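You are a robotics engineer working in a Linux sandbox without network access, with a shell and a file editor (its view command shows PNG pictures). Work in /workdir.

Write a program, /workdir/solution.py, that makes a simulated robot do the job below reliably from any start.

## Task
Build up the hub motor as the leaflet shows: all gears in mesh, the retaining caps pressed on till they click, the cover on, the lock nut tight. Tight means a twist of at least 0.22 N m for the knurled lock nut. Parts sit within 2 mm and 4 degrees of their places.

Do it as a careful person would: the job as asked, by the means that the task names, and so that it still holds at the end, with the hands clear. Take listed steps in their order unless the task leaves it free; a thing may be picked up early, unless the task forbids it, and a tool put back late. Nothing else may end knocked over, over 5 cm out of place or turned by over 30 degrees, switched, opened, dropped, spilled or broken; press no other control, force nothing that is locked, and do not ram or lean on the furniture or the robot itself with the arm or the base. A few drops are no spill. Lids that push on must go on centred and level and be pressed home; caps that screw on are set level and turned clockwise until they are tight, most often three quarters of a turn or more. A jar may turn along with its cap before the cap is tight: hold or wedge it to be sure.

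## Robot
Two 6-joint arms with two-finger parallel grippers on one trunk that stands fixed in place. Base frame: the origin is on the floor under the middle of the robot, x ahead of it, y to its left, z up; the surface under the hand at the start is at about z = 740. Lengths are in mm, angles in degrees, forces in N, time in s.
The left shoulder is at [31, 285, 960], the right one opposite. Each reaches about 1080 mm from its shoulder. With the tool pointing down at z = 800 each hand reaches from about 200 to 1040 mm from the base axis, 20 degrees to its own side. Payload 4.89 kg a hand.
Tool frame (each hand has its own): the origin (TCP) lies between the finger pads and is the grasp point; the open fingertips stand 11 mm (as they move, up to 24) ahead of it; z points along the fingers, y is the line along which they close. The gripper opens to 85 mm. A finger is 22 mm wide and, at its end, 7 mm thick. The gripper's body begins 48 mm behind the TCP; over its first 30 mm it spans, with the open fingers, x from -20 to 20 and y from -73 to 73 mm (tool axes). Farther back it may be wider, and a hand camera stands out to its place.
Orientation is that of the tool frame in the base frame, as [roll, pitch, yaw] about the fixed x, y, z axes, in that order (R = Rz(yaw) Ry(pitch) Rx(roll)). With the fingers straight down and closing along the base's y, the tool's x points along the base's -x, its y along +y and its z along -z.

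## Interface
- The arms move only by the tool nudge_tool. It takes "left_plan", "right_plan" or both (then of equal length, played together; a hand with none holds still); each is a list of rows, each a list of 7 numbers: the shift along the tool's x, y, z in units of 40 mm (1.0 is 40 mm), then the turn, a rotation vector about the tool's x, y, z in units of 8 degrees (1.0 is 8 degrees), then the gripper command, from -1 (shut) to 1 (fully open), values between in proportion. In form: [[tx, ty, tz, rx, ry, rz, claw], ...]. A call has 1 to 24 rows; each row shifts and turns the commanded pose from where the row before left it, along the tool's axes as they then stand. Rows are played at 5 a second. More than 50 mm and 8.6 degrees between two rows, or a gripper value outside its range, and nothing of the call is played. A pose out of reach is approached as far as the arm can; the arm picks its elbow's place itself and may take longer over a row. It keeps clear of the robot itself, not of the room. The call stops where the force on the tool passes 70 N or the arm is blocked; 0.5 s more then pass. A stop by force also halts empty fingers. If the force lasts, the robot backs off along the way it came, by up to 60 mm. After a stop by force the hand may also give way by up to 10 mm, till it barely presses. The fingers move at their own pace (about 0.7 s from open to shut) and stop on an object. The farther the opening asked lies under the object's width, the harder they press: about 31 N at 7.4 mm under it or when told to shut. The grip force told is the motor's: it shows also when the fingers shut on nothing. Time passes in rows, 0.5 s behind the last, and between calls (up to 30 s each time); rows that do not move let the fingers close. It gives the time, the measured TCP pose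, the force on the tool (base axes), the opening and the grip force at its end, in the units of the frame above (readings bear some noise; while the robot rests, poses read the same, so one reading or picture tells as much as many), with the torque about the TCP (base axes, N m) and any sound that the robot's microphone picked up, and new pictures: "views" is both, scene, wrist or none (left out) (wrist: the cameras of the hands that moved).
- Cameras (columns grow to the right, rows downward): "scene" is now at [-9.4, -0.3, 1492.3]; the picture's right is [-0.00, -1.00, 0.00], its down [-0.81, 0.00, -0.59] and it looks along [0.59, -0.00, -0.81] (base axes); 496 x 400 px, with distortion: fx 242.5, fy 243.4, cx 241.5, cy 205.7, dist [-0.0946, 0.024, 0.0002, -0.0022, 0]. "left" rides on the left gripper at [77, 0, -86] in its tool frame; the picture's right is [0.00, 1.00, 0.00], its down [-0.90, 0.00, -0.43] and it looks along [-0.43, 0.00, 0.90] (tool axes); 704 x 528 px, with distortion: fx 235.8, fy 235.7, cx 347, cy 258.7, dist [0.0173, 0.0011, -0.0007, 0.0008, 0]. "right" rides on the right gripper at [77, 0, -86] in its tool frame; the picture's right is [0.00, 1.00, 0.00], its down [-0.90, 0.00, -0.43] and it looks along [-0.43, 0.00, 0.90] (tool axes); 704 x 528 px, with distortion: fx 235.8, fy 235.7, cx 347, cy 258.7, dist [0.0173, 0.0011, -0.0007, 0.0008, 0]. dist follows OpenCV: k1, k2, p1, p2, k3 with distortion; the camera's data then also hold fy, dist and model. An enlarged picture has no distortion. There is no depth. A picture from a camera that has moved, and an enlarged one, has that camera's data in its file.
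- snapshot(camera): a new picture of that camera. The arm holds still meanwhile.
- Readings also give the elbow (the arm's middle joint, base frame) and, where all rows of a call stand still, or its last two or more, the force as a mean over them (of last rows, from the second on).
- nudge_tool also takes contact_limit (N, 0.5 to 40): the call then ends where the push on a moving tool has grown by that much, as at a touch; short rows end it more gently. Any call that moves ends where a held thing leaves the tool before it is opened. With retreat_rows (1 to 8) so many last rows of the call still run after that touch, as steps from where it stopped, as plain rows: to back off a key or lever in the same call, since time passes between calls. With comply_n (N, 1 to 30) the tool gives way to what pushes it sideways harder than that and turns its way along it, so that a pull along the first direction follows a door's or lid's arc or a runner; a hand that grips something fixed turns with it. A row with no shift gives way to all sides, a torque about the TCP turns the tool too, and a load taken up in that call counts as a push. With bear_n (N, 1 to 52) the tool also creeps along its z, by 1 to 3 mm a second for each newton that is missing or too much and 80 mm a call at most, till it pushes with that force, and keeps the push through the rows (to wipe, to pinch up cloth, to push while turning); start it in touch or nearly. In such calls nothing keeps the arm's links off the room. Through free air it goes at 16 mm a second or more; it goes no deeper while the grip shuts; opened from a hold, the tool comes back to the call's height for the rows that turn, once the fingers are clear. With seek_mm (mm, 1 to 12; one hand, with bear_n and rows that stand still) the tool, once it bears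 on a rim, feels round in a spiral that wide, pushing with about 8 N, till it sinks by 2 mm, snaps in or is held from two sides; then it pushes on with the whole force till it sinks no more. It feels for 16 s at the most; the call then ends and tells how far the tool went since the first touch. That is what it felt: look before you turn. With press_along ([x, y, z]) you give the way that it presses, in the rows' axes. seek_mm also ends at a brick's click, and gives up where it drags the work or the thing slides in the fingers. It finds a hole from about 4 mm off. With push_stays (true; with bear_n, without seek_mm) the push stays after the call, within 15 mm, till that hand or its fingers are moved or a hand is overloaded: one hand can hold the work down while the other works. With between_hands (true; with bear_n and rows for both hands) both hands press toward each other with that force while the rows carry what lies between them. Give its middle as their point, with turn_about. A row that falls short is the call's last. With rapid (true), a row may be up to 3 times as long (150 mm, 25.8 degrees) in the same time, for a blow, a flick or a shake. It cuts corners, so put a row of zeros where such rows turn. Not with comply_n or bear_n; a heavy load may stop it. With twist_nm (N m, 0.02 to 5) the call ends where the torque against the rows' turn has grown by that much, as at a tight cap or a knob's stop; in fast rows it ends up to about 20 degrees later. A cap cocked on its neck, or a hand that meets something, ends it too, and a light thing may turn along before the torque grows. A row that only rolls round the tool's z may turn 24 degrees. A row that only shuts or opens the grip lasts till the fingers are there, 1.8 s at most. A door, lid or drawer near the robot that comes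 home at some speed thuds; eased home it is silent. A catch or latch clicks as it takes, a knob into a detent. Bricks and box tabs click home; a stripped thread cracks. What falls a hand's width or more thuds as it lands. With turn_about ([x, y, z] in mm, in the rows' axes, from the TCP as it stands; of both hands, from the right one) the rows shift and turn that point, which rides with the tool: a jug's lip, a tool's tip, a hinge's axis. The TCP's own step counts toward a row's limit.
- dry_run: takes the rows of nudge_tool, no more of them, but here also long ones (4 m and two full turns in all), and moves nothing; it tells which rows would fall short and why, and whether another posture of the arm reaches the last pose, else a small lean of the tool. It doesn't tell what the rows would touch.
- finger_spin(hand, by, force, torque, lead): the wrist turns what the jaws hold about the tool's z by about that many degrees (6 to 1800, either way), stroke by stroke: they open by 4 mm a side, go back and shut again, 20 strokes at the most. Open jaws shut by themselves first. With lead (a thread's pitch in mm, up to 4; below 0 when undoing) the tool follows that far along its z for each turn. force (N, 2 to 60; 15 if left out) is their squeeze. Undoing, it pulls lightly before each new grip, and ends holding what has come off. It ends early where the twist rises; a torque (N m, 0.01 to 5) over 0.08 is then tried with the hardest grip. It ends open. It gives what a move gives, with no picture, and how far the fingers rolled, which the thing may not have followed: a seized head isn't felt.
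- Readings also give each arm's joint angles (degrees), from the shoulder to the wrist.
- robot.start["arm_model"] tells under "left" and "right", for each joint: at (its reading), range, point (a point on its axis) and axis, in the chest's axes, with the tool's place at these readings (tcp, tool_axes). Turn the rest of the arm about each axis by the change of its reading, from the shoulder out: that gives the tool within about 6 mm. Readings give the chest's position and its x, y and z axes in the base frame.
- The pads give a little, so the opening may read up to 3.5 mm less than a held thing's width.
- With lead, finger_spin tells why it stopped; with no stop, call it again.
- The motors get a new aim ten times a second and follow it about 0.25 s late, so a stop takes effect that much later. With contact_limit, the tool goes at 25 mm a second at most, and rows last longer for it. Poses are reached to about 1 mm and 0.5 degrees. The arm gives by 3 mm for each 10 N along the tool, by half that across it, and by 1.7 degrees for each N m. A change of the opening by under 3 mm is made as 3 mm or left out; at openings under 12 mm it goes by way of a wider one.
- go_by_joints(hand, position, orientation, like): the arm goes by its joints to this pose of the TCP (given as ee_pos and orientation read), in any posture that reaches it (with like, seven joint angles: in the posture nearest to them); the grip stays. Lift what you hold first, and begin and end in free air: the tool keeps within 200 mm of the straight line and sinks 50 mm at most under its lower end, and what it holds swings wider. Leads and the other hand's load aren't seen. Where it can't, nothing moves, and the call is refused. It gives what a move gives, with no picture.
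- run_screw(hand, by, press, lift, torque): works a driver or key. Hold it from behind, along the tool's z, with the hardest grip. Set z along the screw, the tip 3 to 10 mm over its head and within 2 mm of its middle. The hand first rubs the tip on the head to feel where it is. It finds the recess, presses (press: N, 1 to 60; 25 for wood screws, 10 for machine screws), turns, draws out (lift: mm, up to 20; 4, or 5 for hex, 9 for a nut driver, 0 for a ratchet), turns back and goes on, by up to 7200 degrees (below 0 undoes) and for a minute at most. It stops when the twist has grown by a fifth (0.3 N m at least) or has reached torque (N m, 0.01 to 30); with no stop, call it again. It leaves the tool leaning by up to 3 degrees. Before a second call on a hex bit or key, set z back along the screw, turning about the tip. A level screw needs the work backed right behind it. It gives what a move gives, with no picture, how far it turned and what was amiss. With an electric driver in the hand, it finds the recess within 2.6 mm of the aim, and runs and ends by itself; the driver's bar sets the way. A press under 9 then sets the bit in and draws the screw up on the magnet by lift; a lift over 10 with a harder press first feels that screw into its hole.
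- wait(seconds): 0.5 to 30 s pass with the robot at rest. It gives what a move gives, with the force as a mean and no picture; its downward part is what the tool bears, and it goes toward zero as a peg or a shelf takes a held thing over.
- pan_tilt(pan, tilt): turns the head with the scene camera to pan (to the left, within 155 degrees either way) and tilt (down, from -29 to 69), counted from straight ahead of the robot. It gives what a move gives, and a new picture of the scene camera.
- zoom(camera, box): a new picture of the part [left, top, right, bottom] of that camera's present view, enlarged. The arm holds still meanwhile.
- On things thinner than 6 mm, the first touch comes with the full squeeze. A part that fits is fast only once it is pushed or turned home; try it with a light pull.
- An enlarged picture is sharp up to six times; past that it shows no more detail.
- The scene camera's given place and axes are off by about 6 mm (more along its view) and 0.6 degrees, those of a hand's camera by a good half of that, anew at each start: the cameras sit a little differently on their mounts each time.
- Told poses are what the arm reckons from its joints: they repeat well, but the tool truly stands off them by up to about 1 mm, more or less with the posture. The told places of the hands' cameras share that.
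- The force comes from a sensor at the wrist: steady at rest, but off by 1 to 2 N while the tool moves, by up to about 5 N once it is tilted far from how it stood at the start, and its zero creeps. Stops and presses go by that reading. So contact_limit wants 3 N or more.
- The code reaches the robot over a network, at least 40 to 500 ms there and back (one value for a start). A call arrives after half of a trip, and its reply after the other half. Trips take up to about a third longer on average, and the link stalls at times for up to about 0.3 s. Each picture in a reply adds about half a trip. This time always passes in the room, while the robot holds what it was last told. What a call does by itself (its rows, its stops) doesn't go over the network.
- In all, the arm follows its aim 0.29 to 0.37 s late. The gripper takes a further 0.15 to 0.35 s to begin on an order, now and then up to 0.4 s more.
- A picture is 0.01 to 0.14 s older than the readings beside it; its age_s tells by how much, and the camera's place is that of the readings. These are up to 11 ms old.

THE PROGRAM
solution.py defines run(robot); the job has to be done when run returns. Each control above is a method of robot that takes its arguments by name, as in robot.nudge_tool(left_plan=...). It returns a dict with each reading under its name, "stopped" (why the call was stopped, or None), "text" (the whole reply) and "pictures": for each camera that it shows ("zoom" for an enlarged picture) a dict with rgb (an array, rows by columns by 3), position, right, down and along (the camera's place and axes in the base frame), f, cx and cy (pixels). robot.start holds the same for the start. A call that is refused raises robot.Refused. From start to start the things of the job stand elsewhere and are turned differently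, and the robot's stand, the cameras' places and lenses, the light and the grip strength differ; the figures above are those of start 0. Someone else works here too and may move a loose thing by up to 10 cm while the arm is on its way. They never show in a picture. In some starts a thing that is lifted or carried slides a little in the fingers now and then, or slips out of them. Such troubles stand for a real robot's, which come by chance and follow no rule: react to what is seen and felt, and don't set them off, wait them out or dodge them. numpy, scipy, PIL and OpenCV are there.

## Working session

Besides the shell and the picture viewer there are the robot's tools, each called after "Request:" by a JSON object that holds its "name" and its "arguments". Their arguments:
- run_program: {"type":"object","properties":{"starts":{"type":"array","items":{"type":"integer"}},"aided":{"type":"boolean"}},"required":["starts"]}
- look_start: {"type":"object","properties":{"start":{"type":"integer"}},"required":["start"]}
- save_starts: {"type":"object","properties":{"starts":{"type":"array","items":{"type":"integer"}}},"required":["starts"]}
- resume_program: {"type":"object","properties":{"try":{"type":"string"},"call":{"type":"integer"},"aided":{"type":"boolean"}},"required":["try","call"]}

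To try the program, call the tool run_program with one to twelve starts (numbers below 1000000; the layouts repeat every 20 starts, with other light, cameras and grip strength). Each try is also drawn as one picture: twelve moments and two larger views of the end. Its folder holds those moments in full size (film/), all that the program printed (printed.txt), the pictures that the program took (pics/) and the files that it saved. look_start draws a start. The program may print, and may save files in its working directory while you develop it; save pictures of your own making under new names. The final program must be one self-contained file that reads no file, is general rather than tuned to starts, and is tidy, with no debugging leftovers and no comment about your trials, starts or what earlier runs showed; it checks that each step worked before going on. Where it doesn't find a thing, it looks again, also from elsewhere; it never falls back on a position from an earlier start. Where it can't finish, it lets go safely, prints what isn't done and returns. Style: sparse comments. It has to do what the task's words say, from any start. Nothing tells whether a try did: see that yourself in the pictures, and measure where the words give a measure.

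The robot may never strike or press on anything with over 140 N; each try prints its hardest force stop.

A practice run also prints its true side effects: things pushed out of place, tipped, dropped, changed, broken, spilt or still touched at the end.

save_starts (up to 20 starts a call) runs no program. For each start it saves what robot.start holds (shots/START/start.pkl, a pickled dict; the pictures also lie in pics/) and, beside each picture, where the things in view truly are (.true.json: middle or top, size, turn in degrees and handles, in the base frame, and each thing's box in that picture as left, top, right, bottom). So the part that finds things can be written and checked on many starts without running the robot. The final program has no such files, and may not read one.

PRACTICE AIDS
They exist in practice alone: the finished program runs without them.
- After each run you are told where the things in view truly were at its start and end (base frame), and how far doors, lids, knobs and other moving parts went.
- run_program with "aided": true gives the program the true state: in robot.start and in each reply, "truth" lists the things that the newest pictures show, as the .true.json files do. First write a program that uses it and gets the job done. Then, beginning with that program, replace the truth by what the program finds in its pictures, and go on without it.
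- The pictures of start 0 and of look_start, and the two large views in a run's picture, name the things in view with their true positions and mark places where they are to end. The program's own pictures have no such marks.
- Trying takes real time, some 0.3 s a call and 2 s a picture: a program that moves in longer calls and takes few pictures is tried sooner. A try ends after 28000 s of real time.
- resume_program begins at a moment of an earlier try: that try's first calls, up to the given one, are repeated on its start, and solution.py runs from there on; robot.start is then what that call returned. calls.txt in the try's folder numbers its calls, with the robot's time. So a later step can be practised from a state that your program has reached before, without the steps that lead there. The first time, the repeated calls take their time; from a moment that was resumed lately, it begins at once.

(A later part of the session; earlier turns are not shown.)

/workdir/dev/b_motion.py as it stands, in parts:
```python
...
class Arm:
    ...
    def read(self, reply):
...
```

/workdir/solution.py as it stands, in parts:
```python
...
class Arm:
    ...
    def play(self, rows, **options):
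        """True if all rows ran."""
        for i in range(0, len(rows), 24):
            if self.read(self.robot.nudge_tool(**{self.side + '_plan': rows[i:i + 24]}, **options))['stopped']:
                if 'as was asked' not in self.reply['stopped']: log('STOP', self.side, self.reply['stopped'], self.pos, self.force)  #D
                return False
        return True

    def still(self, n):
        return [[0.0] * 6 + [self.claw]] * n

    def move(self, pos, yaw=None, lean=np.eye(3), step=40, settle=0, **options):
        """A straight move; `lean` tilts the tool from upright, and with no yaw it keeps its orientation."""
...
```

Request:
{"name": "run_program", "arguments": {"starts": [9,22,23,26], "aided": true}}

```text
start 9: the program ran to its end; ended at 559 s after 323 calls; force stops 0; side effects: none; picture: runs/010_start9/film.png
truly, at the start (base frame, mm): ring gear middle [486.0, 271.0, 746.0], turned -142.0 degrees; sun gear middle [622.0, 228.0, 749.0], turned 35.0 degrees; ball bearing middle [376.0, -17.0, 746.0], turned 78.0 degrees; planet gear middle [684.0, -207.0, 747.0], turned -147.0 degrees; ball bearing middle [622.0, -208.0, 746.0], turned -139.0 degrees; planet gear middle [389.0, 79.0, 747.0], turned 135.0 degrees; ball bearing middle [442.0, 143.0, 746.0], turned 90.0 degrees; planet gear middle [705.0, 24.0, 747.0], turned 147.0 degrees; side cover middle [640.0, 454.0, 760.0], turned -26.0 degrees; retaining cap middle [716.0, 82.0, 744.0], turned -71.0 degrees; retaining cap middle [464.0, -304.0, 744.0], turned 98.0 degrees; retaining cap middle [710.0, -149.0, 744.0], turned -165.0 degrees; knurled lock nut middle [661.0, 287.0, 746.0], turned 179.0 degrees
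truly, at the end (base frame, mm): ring gear middle [556.0, 50.0, 808.0], turned -141.0 degrees; sun gear middle [556.0, 50.0, 811.0], turned 40.0 degrees; ball bearing middle [540.0, 77.0, 808.0], turned 85.0 degrees; planet gear middle [684.0, -207.0, 747.0], turned -147.0 degrees; ball bearing middle [540.0, 23.0, 808.0], turned -129.0 degrees; planet gear middle [540.0, 77.0, 809.0], turned 143.0 degrees; ball bearing middle [587.0, 50.0, 808.0], turned 91.0 degrees; planet gear middle [587.0, 50.0, 809.0], turned 116.0 degrees; side cover middle [640.0, 454.0, 760.0], turned -26.0 degrees; retaining cap middle [716.0, 82.0, 744.0], turned -71.0 degrees; retaining cap middle [464.0, -304.0, 744.0], turned 98.0 degrees; retaining cap middle [710.0, -149.0, 744.0], turned -165.0 degrees; knurled lock nut middle [661.0, 287.0, 746.0], turned 179.0 degrees; battery cell middle [541.0, -670.0, 781.0], turned -90.0 degrees; battery cell middle [591.0, -670.0, 781.0], turned -90.0 degrees; battery cell middle [541.0, -720.0, 781.0], turned -90.0 degrees
Not finished: the planet gear does not sit in its place.

start 22: the program ran to its end; ended at 1098 s after 526 calls; force stops 0; side effects: none; picture: runs/010_start22/film.png
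truly, at the start (base frame, mm): ring gear middle [454.0, 121.0, 746.0], turned 80.0 degrees; sun gear middle [709.0, 40.0, 749.0], turned 143.0 degrees; ball bearing middle [502.0, -344.0, 746.0], turned 32.0 degrees; planet gear middle [373.0, -150.0, 747.0], turned -4.0 degrees; ball bearing middle [681.0, -38.0, 746.0], turned -68.0 degrees; planet gear middle [473.0, -277.0, 747.0], turned 89.0 degrees; ball bearing middle [496.0, -141.0, 746.0], turned -16.0 degrees; planet gear middle [590.0, -158.0, 747.0], turned 26.0 degrees; side cover middle [746.0, 299.0, 760.0], turned -143.0 degrees; retaining cap middle [653.0, -237.0, 744.0], turned 48.0 degrees; retaining cap middle [650.0, -136.0, 744.0], turned -108.0 degrees; retaining cap middle [697.0, -298.0, 744.0], turned -142.0 degrees; knurled lock nut middle [358.0, 244.0, 746.0], turned 20.0 degrees
truly, at the end (base frame, mm): ring gear middle [556.0, 0.0, 808.0], turned 116.0 degrees; sun gear middle [556.0, 1.0, 811.0], turned 135.0 degrees; ball bearing middle [540.0, -27.0, 808.0], turned 27.0 degrees; planet gear middle [540.0, 28.0, 809.0], turned -4.0 degrees; ball bearing middle [587.0, 0.0, 808.0], turned -65.0 degrees; planet gear middle [540.0, -27.0, 809.0], turned 87.0 degrees; ball bearing middle [540.0, 27.0, 808.0], turned -15.0 degrees; planet gear middle [588.0, 1.0, 809.0], turned 25.0 degrees; side cover middle [556.0, 0.0, 825.0], turned -143.0 degrees; retaining cap middle [540.0, 27.0, 821.0], turned 48.0 degrees; retaining cap middle [587.0, 0.0, 821.0], turned -108.0 degrees; retaining cap middle [540.0, -27.0, 821.0], turned -142.0 degrees; knurled lock nut middle [556.0, 0.0, 852.0], turned 7.0 degrees; battery cell middle [541.0, -720.0, 781.0], turned -90.0 degrees;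 battery cell middle [591.0, -720.0, 781.0], turned -90.0 degrees; battery cell middle [541.0, -770.0, 781.0], turned -90.0 degrees
The hub motor is built up.

start 23: the program ran to its end; ended at 644 s after 322 calls; force stops 0; side effects: none; picture: runs/010_start23/film.png
truly, at the start (base frame, mm): ring gear middle [549.0, 60.0, 746.0], turned -100.0 degrees; sun gear middle [654.0, 198.0, 749.0], turned -77.0 degrees; ball bearing middle [366.0, -86.0, 746.0], turned -148.0 degrees; planet gear middle [428.0, -31.0, 747.0], turned -67.0 degrees; ball bearing middle [515.0, -468.0, 746.0], turned -25.0 degrees; planet gear middle [680.0, -438.0, 747.0], turned -152.0 degrees; ball bearing middle [680.0, -131.0, 746.0], turned 91.0 degrees; planet gear middle [648.0, -231.0, 747.0], turned -71.0 degrees; side cover middle [375.0, 143.0, 760.0], turned -19.0 degrees; retaining cap middle [682.0, 22.0, 744.0], turned -150.0 degrees; retaining cap middle [393.0, -301.0, 744.0], turned 31.0 degrees; retaining cap middle [455.0, -223.0, 744.0], turned 20.0 degrees; knurled lock nut middle [676.0, 96.0, 746.0], turned 103.0 degrees; leaflet middle [878.0, -150.0, 873.0], turned -90.0 degrees
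truly, at the end (base frame, mm): ring gear middle [556.0, -100.0, 808.0], turned -121.0 degrees; sun gear middle [556.0, -100.0, 811.0], turned -81.0 degrees; ball bearing middle [587.0, -100.0, 808.0], turned -148.0 degrees; planet gear middle [540.0, -71.0, 818.0], turned -67.0 degrees; ball bearing middle [540.0, -127.0, 808.0], turned -21.0 degrees; planet gear middle [680.0, -438.0, 747.0], turned -152.0 degrees; ball bearing middle [540.0, -73.0, 809.0], turned 65.0 degrees; planet gear middle [587.0, -100.0, 809.0], turned -67.0 degrees; side cover middle [375.0, 143.0, 760.0], turned -19.0 degrees; retaining cap middle [682.0, 22.0, 744.0], turned -150.0 degrees; retaining cap middle [393.0, -301.0, 744.0], turned 31.0 degrees; retaining cap middle [455.0, -223.0, 744.0], turned 20.0 degrees; knurled lock nut middle [676.0, 96.0, 746.0], turned 103.0 degrees
Not finished: the planet gear does not sit in its place.

start 26: the program ran to its end; ended at 556 s after 338 calls; force stops 0; side effects: none; picture: runs/010_start26/film.png
truly, at the start (base frame, mm): ring gear middle [308.0, 177.0, 746.0], turned -64.0 degrees; sun gear middle [452.0, 300.0, 749.0], turned -12.0 degrees; ball bearing middle [506.0, -88.0, 746.0], turned -66.0 degrees; planet gear middle [385.0, -204.0, 747.0], turned 24.0 degrees; ball bearing middle [613.0, -266.0, 746.0], turned -67.0 degrees; planet gear middle [709.0, -156.0, 747.0], turned -126.0 degrees; ball bearing middle [619.0, -174.0, 746.0], turned -123.0 degrees; planet gear middle [594.0, -72.0, 747.0], turned -100.0 degrees; side cover middle [751.0, 407.0, 760.0], turned -178.0 degrees; retaining cap middle [701.0, -58.0, 744.0], turned 145.0 degrees; retaining cap middle [696.0, 9.0, 744.0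], turned 131.0 degrees; retaining cap middle [685.0, 168.0, 744.0], turned -2.0 degrees; knurled lock nut middle [591.0, -12.0, 746.0], turned -163.0 degrees; leaflet middle [870.0, 60.0, 873.0], turned -90.0 degrees
truly, at the end (base frame, mm): ring gear middle [556.0, 100.0, 808.0], turned -65.0 degrees; sun gear middle [556.0, 100.0, 811.0], turned -20.0 degrees; ball bearing middle [540.0, 127.0, 808.0], turned -69.0 degrees; planet gear middle [385.0, -204.0, 747.0], turned 24.0 degrees; ball bearing middle [597.0, -15.0, 758.0], turned -65.0 degrees; planet gear middle [709.0, -156.0, 747.0], turned -126.0 degrees; ball bearing middle [587.0, 100.0, 808.0], turned 102.0 degrees; planet gear middle [594.0, -72.0, 747.0], turned -100.0 degrees; side cover middle [751.0, 407.0, 760.0], turned -178.0 degrees; retaining cap middle [701.0, -58.0, 744.0], turned 145.0 degrees; retaining cap middle [696.0, 9.0, 744.0], turned 131.0 degrees; retaining cap middle [685.0, 168.0, 744.0], turned -2.0 degrees; knurled lock nut middle [591.0, -12.0, 746.0], turned -163.0 degrees; battery cell middle [541.0, -620.0, 781.0], turned -90.0 degrees; battery cell middle [591.0, -620.0, 781.0], turned -90.0 degrees; battery cell middle [541.0, -670.0, 781.0], turned -90.0 degrees
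LOST ball bearing at [  62. -107.  -22.] [([-78.0, -246.0, -57.0], 0), ([40.0, -115.0, -45.0], 0), ([62.0, -274.0, -57.0], 0)]
LOST ball bearing at [ 95. -80.  32.] [([-78.0, -246.0, -57.0], 0), ([40.0, -115.0, -45.0], 0), ([94.0, -80.0, -57.0], 0)]
LOST ball bearing at [ -51. -163.   -7.] [([-66.0, -205.0, -57.0], 0), ([40.0, -115.0, -45.0], 0), ([30.0, -0.0, 5.0], 0)]
Not finished: no ball bearing was found.
```

```bash
cd /workdir && for s in 9 23; do echo == $s; grep -v -E "survey|hover" runs/010_start$s/log.txt | tail -22 | cut -c1-200; done; echo == 22;  grep -E "CAUGHT|SLID|twist|spin|STOP|MISS|PUT|feel|inspect" runs/010_start22/log.txt | cut -c1-160
```

```text
== 9
#236 t415 feel -0.12 [-1.50 -1.80 11.60]
#240 t420 inspect ball bearing [-0.23 -0.26 0.00] 0.75 ring 0.29 sun 1.07
#253 t443 grasp planet gear 38.40 [-0.34 -0.59 14.48] sup 0.89 bias [0.14 -0.00 -0.20]
#253 t443 carry 27 0.00
#258 t450 hold planet gear 38.40 [0.03 -0.01 -0.00] sup 0.97 0.33
#262 t455 hold planet gear 38.40 [0.00 -0.01 -0.00] sup 0.88 -0.13
#265 t461 over [-0.51 -0.51 14.52] [0.50 -0.20 -0.30]
#266 t463 down [-0.11 -0.41 7.52] [0.30 -0.30 -0.30] True
#273 t476 feel 0.17 [-3.00 1.00 11.40]
#277 t482 inspect planet gear [0.25 -0.14 0.00] 0.83 ring 0.06 sun 1.49
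#289 t501 grasp planet gear 38.40 [0.26 -0.62 14.59] sup 0.85 bias [0.31 0.01 -0.40]
#289 t501 carry 27 -10.20
#295 t508 hold planet gear 38.40 [0.01 0.02 -0.00] sup 1.01 -0.28
#299 t514 hold planet gear 38.40 [-0.01 0.01 -0.00] sup 0.99 -0.18
#302 t520 over [0.21 -0.28 15.21] [0.30 -0.50 -0.10]
#303 t522 CAUGHT planet gear 3.61 [-0.10 -0.50 0.70]
#304 t529 STOP left stopped in row 5 (left hand): it sank and bears again, or is held from two sides; the commanded pose is now the measured one [539.50 77.90 830.40] [2.00 -1.10 0.20]
#304 t529 stopped in row 5 (left hand): it sank and bears again, or is held from two sides; the commanded pose is now the measured one
#304 t529 down [-0.38 0.82 -0.19] [2.00 -1.10 0.20] True
#310 t540 feel -inf [0.60 0.00 0.10]
#315 t548 feel -inf [2.80 1.50 0.30]
#320 t554 inspect planet gear [-0.09 -0.23 0.00] 0.96 ring 1.03 sun 0.79
== 23
#237 t484 feel -0.32 [-2.10 -0.30 10.60]
#241 t490 inspect ball bearing [-0.11 -0.33 0.00] 0.85 ring -0.26 sun 0.14
#252 t509 grasp planet gear 38.40 [-0.25 0.22 13.77] sup 0.77 bias [0.16 -0.00 -0.25]
#252 t509 carry 27 14.67
#258 t517 hold planet gear 38.40 [0.03 0.01 0.00] sup 1.04 0.36
#262 t524 hold planet gear 38.40 [0.02 -0.01 0.00] sup 0.96 -0.22
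#265 t531 over [-0.25 0.22 13.42] [0.30 1.20 0.40]
#266 t533 down [-0.35 0.22 7.82] [0.50 0.80 0.10] True
#273 t548 feel -0.13 [-2.60 0.20 11.80]
#277 t555 inspect planet gear [-0.04 -0.15 0.00] 0.77 ring -0.25 sun 0.51
#288 t576 grasp planet gear 38.40 [-0.80 0.16 14.15] sup 0.69 bias [0.20 -0.01 -0.31]
#288 t576 carry 27 0.00
#293 t583 hold planet gear 38.40 [0.04 0.01 0.00] sup 1.01 -0.25
#297 t590 hold planet gear 38.40 [0.01 -0.01 -0.00] sup 1.03 -0.05
#300 t596 over [0.48 0.01 15.45] [0.40 1.00 -0.10]
#301 t599 CAUGHT planet gear 4.15 [0.60 1.60 -0.10]
#302 t606 STOP right stopped in row 5 (right hand): it sank and bears again, or is held from two sides; the commanded pose is now the measured one [539.70 -73.40 830.50] [1.00 2.40 0.80]
#302 t606 stopped in row 5 (right hand): it sank and bears again, or is held from two sides; the commanded pose is now the measured one
#302 t606 down [-0.86 -0.95 0.24] [1.00 2.40 0.80] True
#309 t618 feel -8.53 [-3.30 -1.20 12.20]
#314 t627 feel -inf [0.10 1.20 -0.20]
#319 t637 inspect planet gear [-0.08 2.42 0.00] 0.17 ring -0.60 sun -1.23
== 22
#81 t154 feel -0.30 [-2.10 1.70 9.40]
#87 t165 feel -0.20 [-2.20 2.10 11.90]
#93 t177 feel -0.10 [-1.70 1.40 9.10]
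#97 t184 inspect ring gear [0.36 0.26 0.00] 0.74 ring 0.28 sun 4.81
#127 t238 feel -0.20 [-2.80 2.20 14.00]
#131 t245 inspect sun gear [0.01 0.21 0.00] 0.62 ring 0.25 sun -0.38
#162 t298 feel 0.08 [-2.30 1.00 13.30]
#166 t305 inspect ball bearing [-0.41 -0.15 0.00] 0.76 ring 0.27 sun -1.63
#198 t359 feel 0.18 [-2.20 -2.20 11.70]
#202 t367 inspect ball bearing [-0.08 -0.25 0.00] 0.75 ring 0.23 sun -1.50
#231 t419 feel 0.38 [-2.30 -2.30 11.90]
#235 t425 inspect ball bearing [-0.01 -0.43 0.00] 0.82 ring 0.23 sun -0.75
#261 t464 CAUGHT planet gear 4.33 [-0.20 0.00 -0.40]
#269 t495 feel 0.27 [-2.80 -2.10 12.70]
#273 t502 inspect planet gear [0.04 0.42 0.00] 0.79 ring 1.45 sun -0.52
#306 t558 feel 0.17 [-3.50 -1.90 12.90]
#310 t567 inspect planet gear [-0.04 -0.14 0.00] 0.76 ring 1.49 sun -1.59
#341 t620 feel 0.37 [-2.40 -1.80 11.40]
#345 t625 inspect planet gear [-0.09 0.10 0.00] 0.91 ring 1.52 sun -6.12
#375 t672 feel -0.30 [-8.60 -5.90 35.20]
#379 t679 inspect retaining cap [-0.28 0.06 0.00] 0.70 ring 1.50 sun -6.33
#412 t734 feel -0.10 [-7.80 -5.80 36.20]
#416 t742 inspect retaining cap [-0.07 -0.05 0.00] 0.74 ring 1.51 sun -5.24
#446 t792 feel -0.40 [-8.20 -5.60 36.50]
#450 t798 inspect retaining cap [0.06 -0.20 0.00] 0.91 ring 1.52 sun -5.30
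#480 t853 feel -0.11 [-2.50 1.80 12.80]
#484 t860 inspect side cover [0.16 0.50 0.00] 0.59 ring 1.52 sun -5.30
#507 t964 spin [0.20 0.04 18.40] None 1080.00
#508 t1032 spin [0.10 0.34 15.80] None 900.00
#509 t1068 spin [0.50 -0.16 15.20] the twist at the wrist rose to the torque asked for 185.00
#512 t1073 STOP left stopped in row 3 (left hand): the torque grew by the amount asked; the commanded pose is now the measured one [556.50 0.10 872.80] [0.10 -0
#512 t1073 twist -17.90 stopped in row 3 (left hand): the torque grew by the amount asked; the commanded pose is now the measured one [0.18, -0.08, -0.31]
#519 t1086 feel -0.01 [-2.40 1.90 13.20]
#523 t1092 inspect lock nut [-0.13 0.26 0.00] 0.86 ring 1.52 sun -5.30
```

```bash
cd /workdir && grep -v -E "survey" runs/010_start26/log.txt | cut -c1-170 | head -90
```

```text
#0 t0 hub [555.00 96.00 802.00] 0.93
#22 t37 cal left [-0.87 -3.20 3.97 0.09 0.42 0.60] [555.64 100.35 802.10] 0.08 0.10
#48 t84 cal right [4.60 -3.84 1.78 -0.27 -0.17 0.03] [556.51 100.26 802.90] 0.08 0.00
#61 t105 hover ring gear 30.00 [0.37 0.14 -0.11] 0.78
#65 t110 grasp ring gear 8.30 [-0.85 51.57 15.33] sup 0.58 bias [-0.00 0.00 0.01]
#65 t110 carry 27 0
#70 t116 hold ring gear 8.30 [0.05 0.04 -0.15] sup 1.01 -0.13
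#74 t124 hold ring gear 8.30 [0.06 -0.11 0.03] sup 0.90 0.14
#75 t126 over [0.54 -0.36 6.46] [0.20 0.00 -1.50]
#76 t128 down [0.32 -0.18 -0.24] [-0.80 0.10 1.10] True
#83 t141 feel -0.30 [-1.80 -1.60 9.60]
#89 t151 feel -0.30 [-1.50 1.20 8.00]
#95 t162 feel -0.30 [-1.80 0.60 9.50]
#99 t169 inspect ring gear [0.52 0.36 0.00] 0.68 ring 0.62 sun -0.40
#107 t179 hover sun gear 0.00 [0.10 0.62 0.00] 0.96
#111 t184 grasp sun gear 29.10 [-0.26 0.10 11.33] sup 0.86 bias [0.55 -0.01 -0.66]
#111 t184 carry 27 0
#116 t191 hold sun gear 29.10 [0.02 0.01 -0.00] sup 0.99 0.23
#120 t196 hold sun gear 29.10 [0.01 0.01 -0.00] sup 0.91 -0.16
#121 t197 over [0.26 0.15 60.97] [0.60 0.40 -0.40]
#123 t206 down [0.96 -0.05 6.87] [-0.30 0.40 -0.30] True
#130 t219 feel -0.30 [-2.40 1.70 12.10]
#134 t225 inspect sun gear [0.39 -0.33 0.00] 0.58 ring 0.57 sun -1.85
#143 t239 hover ball bearing 0.00 [2.75 -6.00 0.00] 0.00
#151 t252 hover ball bearing 0.00 [-0.16 0.32 0.00] 0.93
#155 t257 grasp ball bearing 22.10 [0.81 0.32 13.46] sup 0.88 bias [-0.70 -0.02 0.86]
#155 t257 carry 27 41.22
#158 t263 LOST ball bearing [61.80 -107.29 -21.66]
#169 t280 inspect ball bearing [4.13 -0.94 0.00] 0.04 ring 0.65 sun -2.20
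#176 t290 hover ball bearing 0.00 [0.31 0.99 0.00] 0.94
#180 t295 grasp ball bearing 22.10 [0.27 0.28 12.90] sup 0.87 bias [-0.62 -0.02 0.76]
#180 t295 carry 27 37.18
#185 t303 LOST ball bearing [94.56 -79.90 32.40]
#196 t320 inspect ball bearing [5.09 -1.97 0.00] 0.07 ring 0.65 sun -0.62
#203 t332 hover ball bearing 80.00 [-2.40 8.80 0.00] 0.33
#213 t352 hover ball bearing 135.00 [1.04 0.15 0.00] 0.84
#217 t357 grasp ball bearing 22.10 [0.32 0.10 14.06] sup 0.76 bias [-0.29 0.00 0.38]
#217 t357 carry 27 0.21
#223 t366 hold ball bearing 22.10 [-0.04 0.02 -0.00] sup 1.10 
#227 t371 hold ball bearing 22.10 [-0.02 0.01 0.00] sup 1.17 
#228 t373 over [0.77 -0.19 24.94] [-0.10 -0.20 -0.20]
#229 t376 down [0.42 -0.19 6.74] [-3.40 -0.30 1.00] True
#236 t388 feel -0.12 [-2.70 1.90 12.10]
#240 t395 inspect ball bearing [-0.30 0.30 0.00] 0.68 ring 0.58 sun -1.50
#250 t412 hover ball bearing -60.00 [0.51 1.09 0.00] 0.87
#254 t418 grasp ball bearing 22.10 [1.03 0.34 13.69] sup 0.88 bias [-0.61 -0.03 0.75]
#254 t418 carry 42 -92.74
#256 t421 LOST ball bearing [-51.11 -162.70 -7.20]
#267 t437 inspect ball bearing [3.55 4.12 0.00] 0.04 ring 0.64 sun -0.26
#274 t449 hover ball bearing -100.00 [-5.17 -8.48 0.00] 0.40
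#282 t464 hover ball bearing -60.00 [0.96 0.50 0.00] 0.87
#286 t470 grasp ball bearing 21.80 [0.71 0.36 13.97] sup 0.88 bias [-0.46 -0.02 0.58]
#286 t470 carry 39 -92.62
#294 t480 hold ball bearing 21.80 [0.02 -0.04 -0.00] sup 1.02 
#298 t485 hold ball bearing 21.80 [0.02 -0.01 -0.00] sup 0.98 
#299 t486 over [-0.43 0.93 24.84] [-1.60 -0.50 -0.10]
#300 t490 down [-0.43 1.03 7.24] [-1.60 0.30 0.50] True
#307 t502 feel 0.28 [-3.10 0.60 10.60]
#311 t510 inspect ball bearing [-0.37 -0.40 0.00] 0.70 ring 0.66 sun -0.03
```

```bash
cd /workdir && cat > tmp/calls.py <<'E'
import sys,re
run,side,a,b=sys.argv[1],sys.argv[2],int(sys.argv[3]),int(sys.argv[4])
t=open(f'runs/{run}/texts.txt').read()
for m in re.finditer(r'^#(\d+) (\w+) (.*?)(?=^#\d+ |\Z)',t,re.M|re.S):
    if a<=int(m[1])<=b:
        g=lambda k:(re.search(rf'^{side}_{k}: (.*)$',m[3],re.M) or [0,''])[1]
        extra=[l for l in m[3].splitlines() if not re.match(r'(left|right|chest|head|time_s)',l)]
        print(m[1],m[2][:5],g('ee_pos'),g('orientation'),g('ft_force'),g('opening'),g('grasp_force'),' | '.join(extra)[:170])
E
python3 tmp/calls.py 010_start9 left 300 316; echo; python3 tmp/calls.py 010_start23 right 299 315; echo; python3 tmp/calls.py 010_start22 right 258 270
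```

```text
300 nudge [539.9, 78.0, 855.4] [-179.9, 0.1, 120.6] [0.4, -0.2, -0.6] 38.4 35.0 
301 nudge [540.0, 78.7, 845.8] [-179.9, 0.1, 120.6] [0.9, -0.3, -0.9] 38.4 34.7 
302 nudge [540.2, 76.8, 845.8] [-179.9, 0.1, 120.6] [0.3, -0.5, -0.1] 38.4 34.8 
303 nudge [540.1, 76.8, 841.7] [-180.0, 0.1, 120.5] [-0.1, -0.5, 0.7] 38.4 34.8 stopped in row 7 (left hand): the force on the tool changed by as much as was asked; the commanded pose now lies on the row's line, as far along as the tool got
304 nudge [539.5, 77.9, 830.4] [179.7, 0.3, 121.0] [2.0, -1.1, 0.2] 38.4 34.9 the left tool went since the first touch: [-0.7, 0.7, 0.1] | stopped in row 5 (left hand): it sank and bears again, or is held from two sides; the commanded pose is now t
305 nudge [539.5, 77.7, 830.9] [179.6, 0.4, 121.0] [-0.3, 0.7, 3.6] 38.8 0.1 
306 nudge [539.4, 77.4, 844.4] [179.7, 0.4, 121.0] [1.0, -1.0, -2.4] 42.8 0.1 
307 nudge [539.5, 77.5, 845.2] [179.7, 0.4, 121.0] [0.4, -0.8, -0.9] 38.4 33.4 
308 nudge [538.9, 76.6, 844.9] [179.5, -0.1, 121.0] [0.9, -0.1, -0.8] 38.4 33.7 
309 nudge [539.2, 76.8, 844.4] [179.4, 0.0, 121.0] [1.3, 0.0, 0.6] 38.4 33.6 
310 nudge [539.6, 77.2, 836.0] [179.5, -0.1, 121.0] [0.6, 0.0, 0.1] 38.4 33.5 
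311 nudge [539.4, 77.3, 844.3] [179.5, -0.1, 121.0] [0.4, -0.6, 0.2] 38.4 33.5 
312 nudge [539.5, 77.2, 844.4] [179.5, -0.1, 121.0] [0.6, -0.7, 0.1] 38.4 33.4 
313 nudge [539.7, 77.2, 844.4] [179.9, -0.2, 121.0] [0.7, -0.8, -0.4] 38.4 33.3 
314 nudge [539.7, 77.2, 843.3] [179.9, -0.3, 121.0] [0.6, -0.4, -0.1] 38.4 34.0 
315 nudge [539.6, 77.1, 837.6] [179.9, 0.0, 121.0] [2.8, 1.5, 0.3] 38.4 33.6 
316 nudge [539.6, 77.4, 843.3] [-180.0, 0.0, 121.0] [4.2, 0.6, -2.3] 38.4 33.3 

299 nudge [540.7, -73.5, 845.7] [-180.0, 0.0, 119.9] [0.1, 1.2, 0.0] 38.4 29.7 
300 nudge [541.1, -72.3, 845.7] [-180.0, 0.0, 119.9] [0.4, 1.0, -0.1] 38.4 29.2 
301 nudge [540.5, -72.5, 841.9] [-180.0, 0.0, 119.9] [0.6, 1.6, -0.1] 38.4 29.9 stopped in row 7 (right hand): the force on the tool changed by as much as was asked; the commanded pose now lies on the row's line, as far along as the tool got
302 nudge [539.7, -73.4, 830.5] [179.5, -0.4, 120.0] [1.0, 2.4, 0.8] 38.4 29.7 the right tool went since the first touch: [-0.7, -0.9, 0.2] | stopped in row 5 (right hand): it sank and bears again, or is held from two sides; the commanded pose is no
303 nudge [539.8, -73.4, 830.1] [179.5, -0.4, 120.0] [0.4, 0.5, -1.3] 45.2 0.1 
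304 nudge [540.0, -73.4, 843.8] [179.5, -0.4, 120.0] [1.7, 1.0, -1.8] 44.5 0.0 
305 nudge [540.0, -73.6, 844.6] [179.4, -0.3, 120.0] [1.1, 1.7, 0.2] 38.4 29.0 
306 nudge [541.1, -72.6, 844.5] [-179.8, -0.3, 120.0] [0.2, 1.1, 0.0] 38.4 29.2 
307 nudge [541.4, -72.8, 843.4] [-179.8, -0.3, 120.0] [-0.3, 1.5, 0.1] 38.4 29.2 
308 nudge [541.1, -72.8, 843.0] [-179.8, -0.3, 120.0] [-0.5, 1.3, 0.5] 38.4 29.8 stopped in row 4 (right hand): the force on the tool changed by as much as was asked; the commanded pose now lies on the row's line, as far along as the tool got
309 nudge [540.9, -72.9, 831.2] [180.0, -0.3, 120.0] [-3.3, -1.2, 12.2] 38.4 28.6 
310 nudge [540.8, -72.9, 839.4] [-179.8, -0.3, 120.0] [-0.3, 0.4, -0.2] 38.4 29.3 
311 nudge [541.0, -72.9, 839.4] [-179.9, -0.3, 120.0] [-0.3, 0.3, 0.0] 38.4 29.0 
312 nudge [541.0, -72.9, 839.4] [-179.9, -0.3, 120.0] [-0.3, 0.4, -0.2] 38.4 28.9 
313 nudge [540.8, -72.8, 844.0] [-179.9, -0.3, 120.0] [0.0, 0.8, 0.8] 38.4 29.0 
314 nudge [540.8, -72.6, 836.6] [-179.9, -0.3, 120.0] [0.1, 1.2, -0.2] 38.4 29.1 
315 nudge [540.7, -72.9, 844.4] [-179.9, -0.3, 120.0] [-0.6, 0.9, -0.3] 38.4 29.3 

258 nudge [587.1, -0.3, 854.9] [-179.7, 0.2, -179.4] [0.4, 0.1, -0.4] 38.5 39.5 
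259 nudge [587.1, -0.5, 845.1] [-179.7, 0.2, -179.4] [0.4, 0.5, -0.5] 38.5 39.3 
260 nudge [587.1, 0.6, 845.0] [-179.7, 0.2, -178.9] [0.1, -0.5, -0.8] 38.5 39.6 
261 nudge [587.3, 0.5, 841.8] [-179.7, 0.2, -178.9] [-0.2, 0.0, -0.4] 38.5 40.2 stopped in row 7 (right hand): the force on the tool changed by as much as was asked; the commanded pose now lies on the row's line, as far along as the tool got
262 nudge [586.1, 0.6, 830.5] [180.0, 1.5, 179.5] [16.3, -2.8, 5.6] 38.5 39.6 the right tool went since the first touch: [-1.2, 0.0, 0.2]
263 nudge [585.0, 0.4, 830.3] [-179.9, 1.6, 179.5] [-0.6, -0.6, -0.3] 45.2 0.0 
264 nudge [579.6, 1.9, 840.3] [180.0, 0.6, 179.5] [-0.2, 0.1, -0.7] 43.9 0.0 
265 nudge [579.8, 1.8, 840.3] [180.0, 0.6, 179.5] [-0.2, 0.1, -0.8] 25.2 0.0 
266 nudge [587.2, -0.2, 840.6] [-180.0, 0.0, 179.5] [-0.5, 0.6, -0.7] 25.2 0.1 
267 nudge [587.1, -0.2, 843.1] [-180.0, 0.1, 179.5] [-0.5, 0.1, -0.9] 25.2 0.0 
268 nudge [587.1, -0.4, 839.8] [-180.0, 0.0, 179.5] [0.0, -0.2, -0.1] 25.2 0.0 stopped in row 7 (right hand): the force on the tool changed by as much as was asked; the commanded pose now lies on the row's line, as far along as the tool got
269 nudge [586.8, 0.4, 839.7] [-180.0, 0.1, 179.6] [-2.8, -2.1, 12.7] 25.5 1.6 
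270 nudge [587.2, 0.4, 890.9] [-180.0, 0.1, 179.5] [-0.5, 0.1, -0.9] 25.2 0.0 
```

```bash
cd /workdir && python3 - <<'E'
import json,glob,numpy as np
P=[]
for f in glob.glob('runs/010_*/records.txt'):
    for l in open(f):
        e=json.loads(l)
        if e['kind'] in('hold','hover','inspect','survey'): P.append(e['pos'])
P=np.array(P); fr=(P+.5)%1-.5
for k in range(3): print(np.histogram(fr[:,k],10,(-.5,.5))[0])
E
python3 tmp/calls.py 010_start22 right 140 160 | cut -c1-150; head -30 runs/010_start22/calls.txt | cut -c1-200
```

```text
[23 18 17 25 16 18 19 21 17 22]
[25 19 17 27 18 17 23 18 12 20]
[19 17 11 22 24 26 22 25 18 12]
140 zoom      5.96 times; it has an f, cx and cy of its own
141 nudge [680.7, -38.1, 785.8] [179.9, -0.2, 179.9] [-0.3, -0.1, 0.3] 36.4 0.0 
142 nudge [680.5, -38.2, 766.4] [179.9, -0.2, 179.9] [0.0, 0.0, -0.1] 36.4 0.0 
143 nudge [680.5, -38.2, 766.4] [179.9, -0.2, 179.9] [-0.3, 0.0, 0.3] 22.1 39.8 
144 zoom      5.42 times; it has an f, cx and cy of its own
145 nudge [680.4, -38.1, 793.4] [179.9, -0.2, 179.9] [0.0, -0.1, -0.9] 22.1 40.4 
146 nudge [673.2, -34.8, 793.4] [179.9, -0.2, 179.9] [0.2, 0.0, -0.6] 22.1 39.8 
147 nudge [673.3, -35.9, 856.4] [179.9, -0.2, 179.9] [0.0, 0.0, -0.6] 22.1 39.3 
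148 nudge [673.3, -35.9, 856.3] [179.9, -0.2, 179.9] [-0.1, 0.1, -0.8] 22.1 39.8 
149 zoom      5.42 times; it has an f, cx and cy of its own
150 nudge [673.3, -35.9, 856.3] [179.9, -0.2, 179.9] [-0.1, 0.2, -0.6] 22.1 39.6 
151 nudge [587.3, -0.5, 856.5] [179.9, -0.2, 179.9] [0.3, -0.1, -1.0] 22.1 39.5 
152 nudge [587.2, 0.6, 853.1] [179.9, -0.2, 179.9] [0.3, -0.2, -0.5] 22.1 39.9 
153 zoom      5.42 times; it has an f, cx and cy of its own
154 nudge [587.2, -0.4, 853.2] [179.9, -0.2, 179.9] [0.2, -0.1, -0.4] 22.1 39.6 
155 nudge [586.6, 0.2, 835.6] [179.9, -0.2, 179.9] [0.5, -0.3, -0.4] 22.1 39.8 
156 nudge [586.6, 0.2, 835.6] [179.9, -0.2, 179.9] [0.4, -0.5, -0.3] 26.8 0.0 
157 nudge [587.3, 0.2, 851.6] [179.9, -0.2, 179.9] [0.6, -0.4, -0.3] 26.8 0.0 
158 nudge [587.3, 0.2, 851.7] [179.9, -0.2, 179.9] [0.2, -0.1, -0.5] 10.9 0.1 
159 nudge [587.3, 0.2, 851.7] [179.9, -0.2, 179.9] [0.5, -0.3, -0.7] 10.9 0.0 
160 nudge [587.3, 0.3, 842.3] [179.9, -0.2, 179.9] [-0.4, -0.2, -0.2] 10.9 0.0 
1 1.9 s nudge_tool
2 4.9 s nudge_tool
3 6.6 s nudge_tool
4 6.8 s zoom
5 8.9 s nudge_tool
6 9.1 s zoom
7 11.2 s nudge_tool
8 11.4 s zoom
9 13.7 s nudge_tool
10 13.9 s zoom
11 18.0 s nudge_tool
12 18.3 s zoom
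13 24.1 s nudge_tool
14 25.5 s nudge_tool
15 25.7 s zoom
16 29.8 s nudge_tool
17 30.1 s zoom
18 33.0 s nudge_tool
19 34.1 s nudge_tool
20 37.4 s nudge_tool
21 38.8 s nudge_tool
22 41.3 s nudge_tool
23 44.6 s nudge_tool
24 44.9 s zoom
25 48.4 s nudge_tool
26 48.7 s zoom
27 52.0 s nudge_tool
28 55.9 s nudge_tool
29 57.7 s nudge_tool
30 57.9 s zoom
```

```bash
cd /workdir && python3 - <<'E'
s=''.join(open(f'dev/{n}.py').read() for n in ['a_vision','b_motion','c_task','z_debug'])
s+='''

def run(robot):
    arm = Arm(robot, 'right')
    arm.move(np.array([560, -300, 950.]), 30, settle=3)
    p0 = arm.pos
    def go(d, n=1, **kw):
        arm.play([np.r_[arm.rot.T @ np.array(d, float) / 40 / n, 0, 0, 0, 1].tolist()] * n + arm.still(3), **kw)
        return (arm.pos - p0).round(1).tolist()
    print('plain', [go([0.3, 0, 0]) for _ in range(8)])
    print('limit', [go([0.3, 0, 0], contact_limit=7) for _ in range(8)])
    print('plain z', [go([0.3, 0, -4.0], 3) for _ in range(6)])
    print('limit z', [go([0.3, 0, -4.0], 3, contact_limit=7) for _ in range(6)])
    print('limit z0', [go([0, 0, -4.0], 3, contact_limit=7) for _ in range(4)])
    print('comply', [go([0.3, 0, 0], comply_n=5) for _ in range(6)])
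    print('comply z', [go([0.3, 0, -4], 3, comply_n=5) for _ in range(6)])
    print('back', [go([-0.3, 0, 0]) for _ in range(8)])
'''
open('solution.py','w').write(s)
E
```

```text
(no output)
```

Request:
{"name": "run_program", "arguments": {"starts": [0], "aided": true}}

```text
start 0: the program ran to its end; ended at 97 s after 53 calls; force stops 0; side effects: none; picture: runs/011_start0/film.png
truly, at the start (base frame, mm): ring gear middle [424.0, 107.0, 746.0], turned -1.0 degrees; sun gear middle [437.0, 304.0, 749.0], turned 56.0 degrees; ball bearing middle [674.0, 49.0, 746.0], turned 106.0 degrees; planet gear middle [661.0, -352.0, 747.0], turned -86.0 degrees; ball bearing middle [431.0, 14.0, 746.0], turned -29.0 degrees; planet gear middle [722.0, -102.0, 747.0], turned -79.0 degrees; ball bearing middle [417.0, -94.0, 746.0], turned 53.0 degrees; planet gear middle [696.0, -29.0, 747.0], turned 156.0 degrees; side cover middle [690.0, 166.0, 760.0], turned -89.0 degrees; retaining cap middle [499.0, -308.0, 744.0], turned 130.0 degrees; retaining cap middle [563.0, -135.0, 744.0], turned -41.0 degrees; retaining cap middle [698.0, -267.0, 744.0], turned -16.0 degrees; knurled lock nut middle [460.0, 384.0, 746.0], turned 40.0 degrees; battery cell middle [591.0, -720.0, 781.0], turned -90.0 degrees; battery cell middle [541.0, -720.0, 781.0], turned -90.0 degrees
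truly, at the end (base frame, mm): ring gear middle [424.0, 107.0, 746.0], turned -1.0 degrees; sun gear middle [437.0, 304.0, 749.0], turned 56.0 degrees; ball bearing middle [674.0, 49.0, 746.0], turned 106.0 degrees; planet gear middle [661.0, -352.0, 747.0], turned -86.0 degrees; ball bearing middle [431.0, 14.0, 746.0], turned -29.0 degrees; planet gear middle [722.0, -102.0, 747.0], turned -79.0 degrees; ball bearing middle [417.0, -94.0, 746.0], turned 53.0 degrees; planet gear middle [696.0, -29.0, 747.0], turned 156.0 degrees; side cover middle [690.0, 166.0, 760.0], turned -89.0 degrees; retaining cap middle [499.0, -308.0, 744.0], turned 130.0 degrees; retaining cap middle [563.0, -135.0, 744.0], turned -41.0 degrees; retaining cap middle [698.0, -267.0, 744.0], turned -16.0 degrees; knurled lock nut middle [460.0, 384.0, 746.0], turned 40.0 degrees; leaflet middle [870.0, -40.0, 873.0], turned -90.0 degrees; battery cell middle [591.0, -720.0, 781.0], turned -90.0 degrees; battery cell middle [541.0, -720.0, 781.0], turned -90.0 degrees
plain [[0.0, 0.0, 0.0], [1.0, -0.1, 0.0], [0.9, -0.1, 0.0], [0.9, -0.1, 0.0], [1.8, -0.3, 0.1], [1.8, -0.3, 0.1], [1.8, -0.3, 0.1], [2.7, -0.2, 0.1]]
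limit [[2.7, -0.2, 0.1], [2.7, -0.2, 0.1], [2.7, -0.2, 0.1], [3.7, 0.9, 0.2], [3.7, 0.9, 0.2], [3.7, 0.9, 0.2], [4.8, 0.9, 0.1], [4.8, 0.9, 0.1]]
plain z [[5.7, 1.1, -3.9], [5.6, 1.0, -7.2], [5.9, 0.1, -11.1], [6.7, 0.0, -15.2], [6.6, 0.1, -19.1], [7.5, 0.2, -23.3]]
limit z [[7.6, 0.0, -27.2], [8.7, 0.1, -30.8], [8.3, 0.0, -35.0], [8.7, -0.8, -38.9], [9.7, -0.8, -42.0], [9.7, -0.5, -46.4]]
limit z0 [[9.8, -0.8, -50.9], [9.8, -0.6, -53.8], [9.7, -0.9, -58.1], [9.6, -0.6, -62.5]]
comply [[9.6, -0.6, -62.5], [10.8, -0.8, -62.3], [10.8, -0.8, -62.4], [10.8, -0.8, -62.3], [11.7, -0.5, -62.4], [11.7, -0.5, -62.4]]
comply z [[11.8, -0.7, -65.6], [12.8, -0.6, -70.0], [12.6, -0.6, -73.7], [13.7, -0.7, -77.8], [13.8, -0.5, -80.7], [14.7, -1.4, -85.0]]
back [[13.6, -1.4, -85.1], [13.6, -1.4, -85.0], [13.6, -1.4, -85.0], [13.6, -1.4, -85.0], [12.6, -1.5, -85.1], [12.6, -1.5, -85.1], [12.6, -1.5, -85.1], [11.6, -1.5, -85.2]]
```

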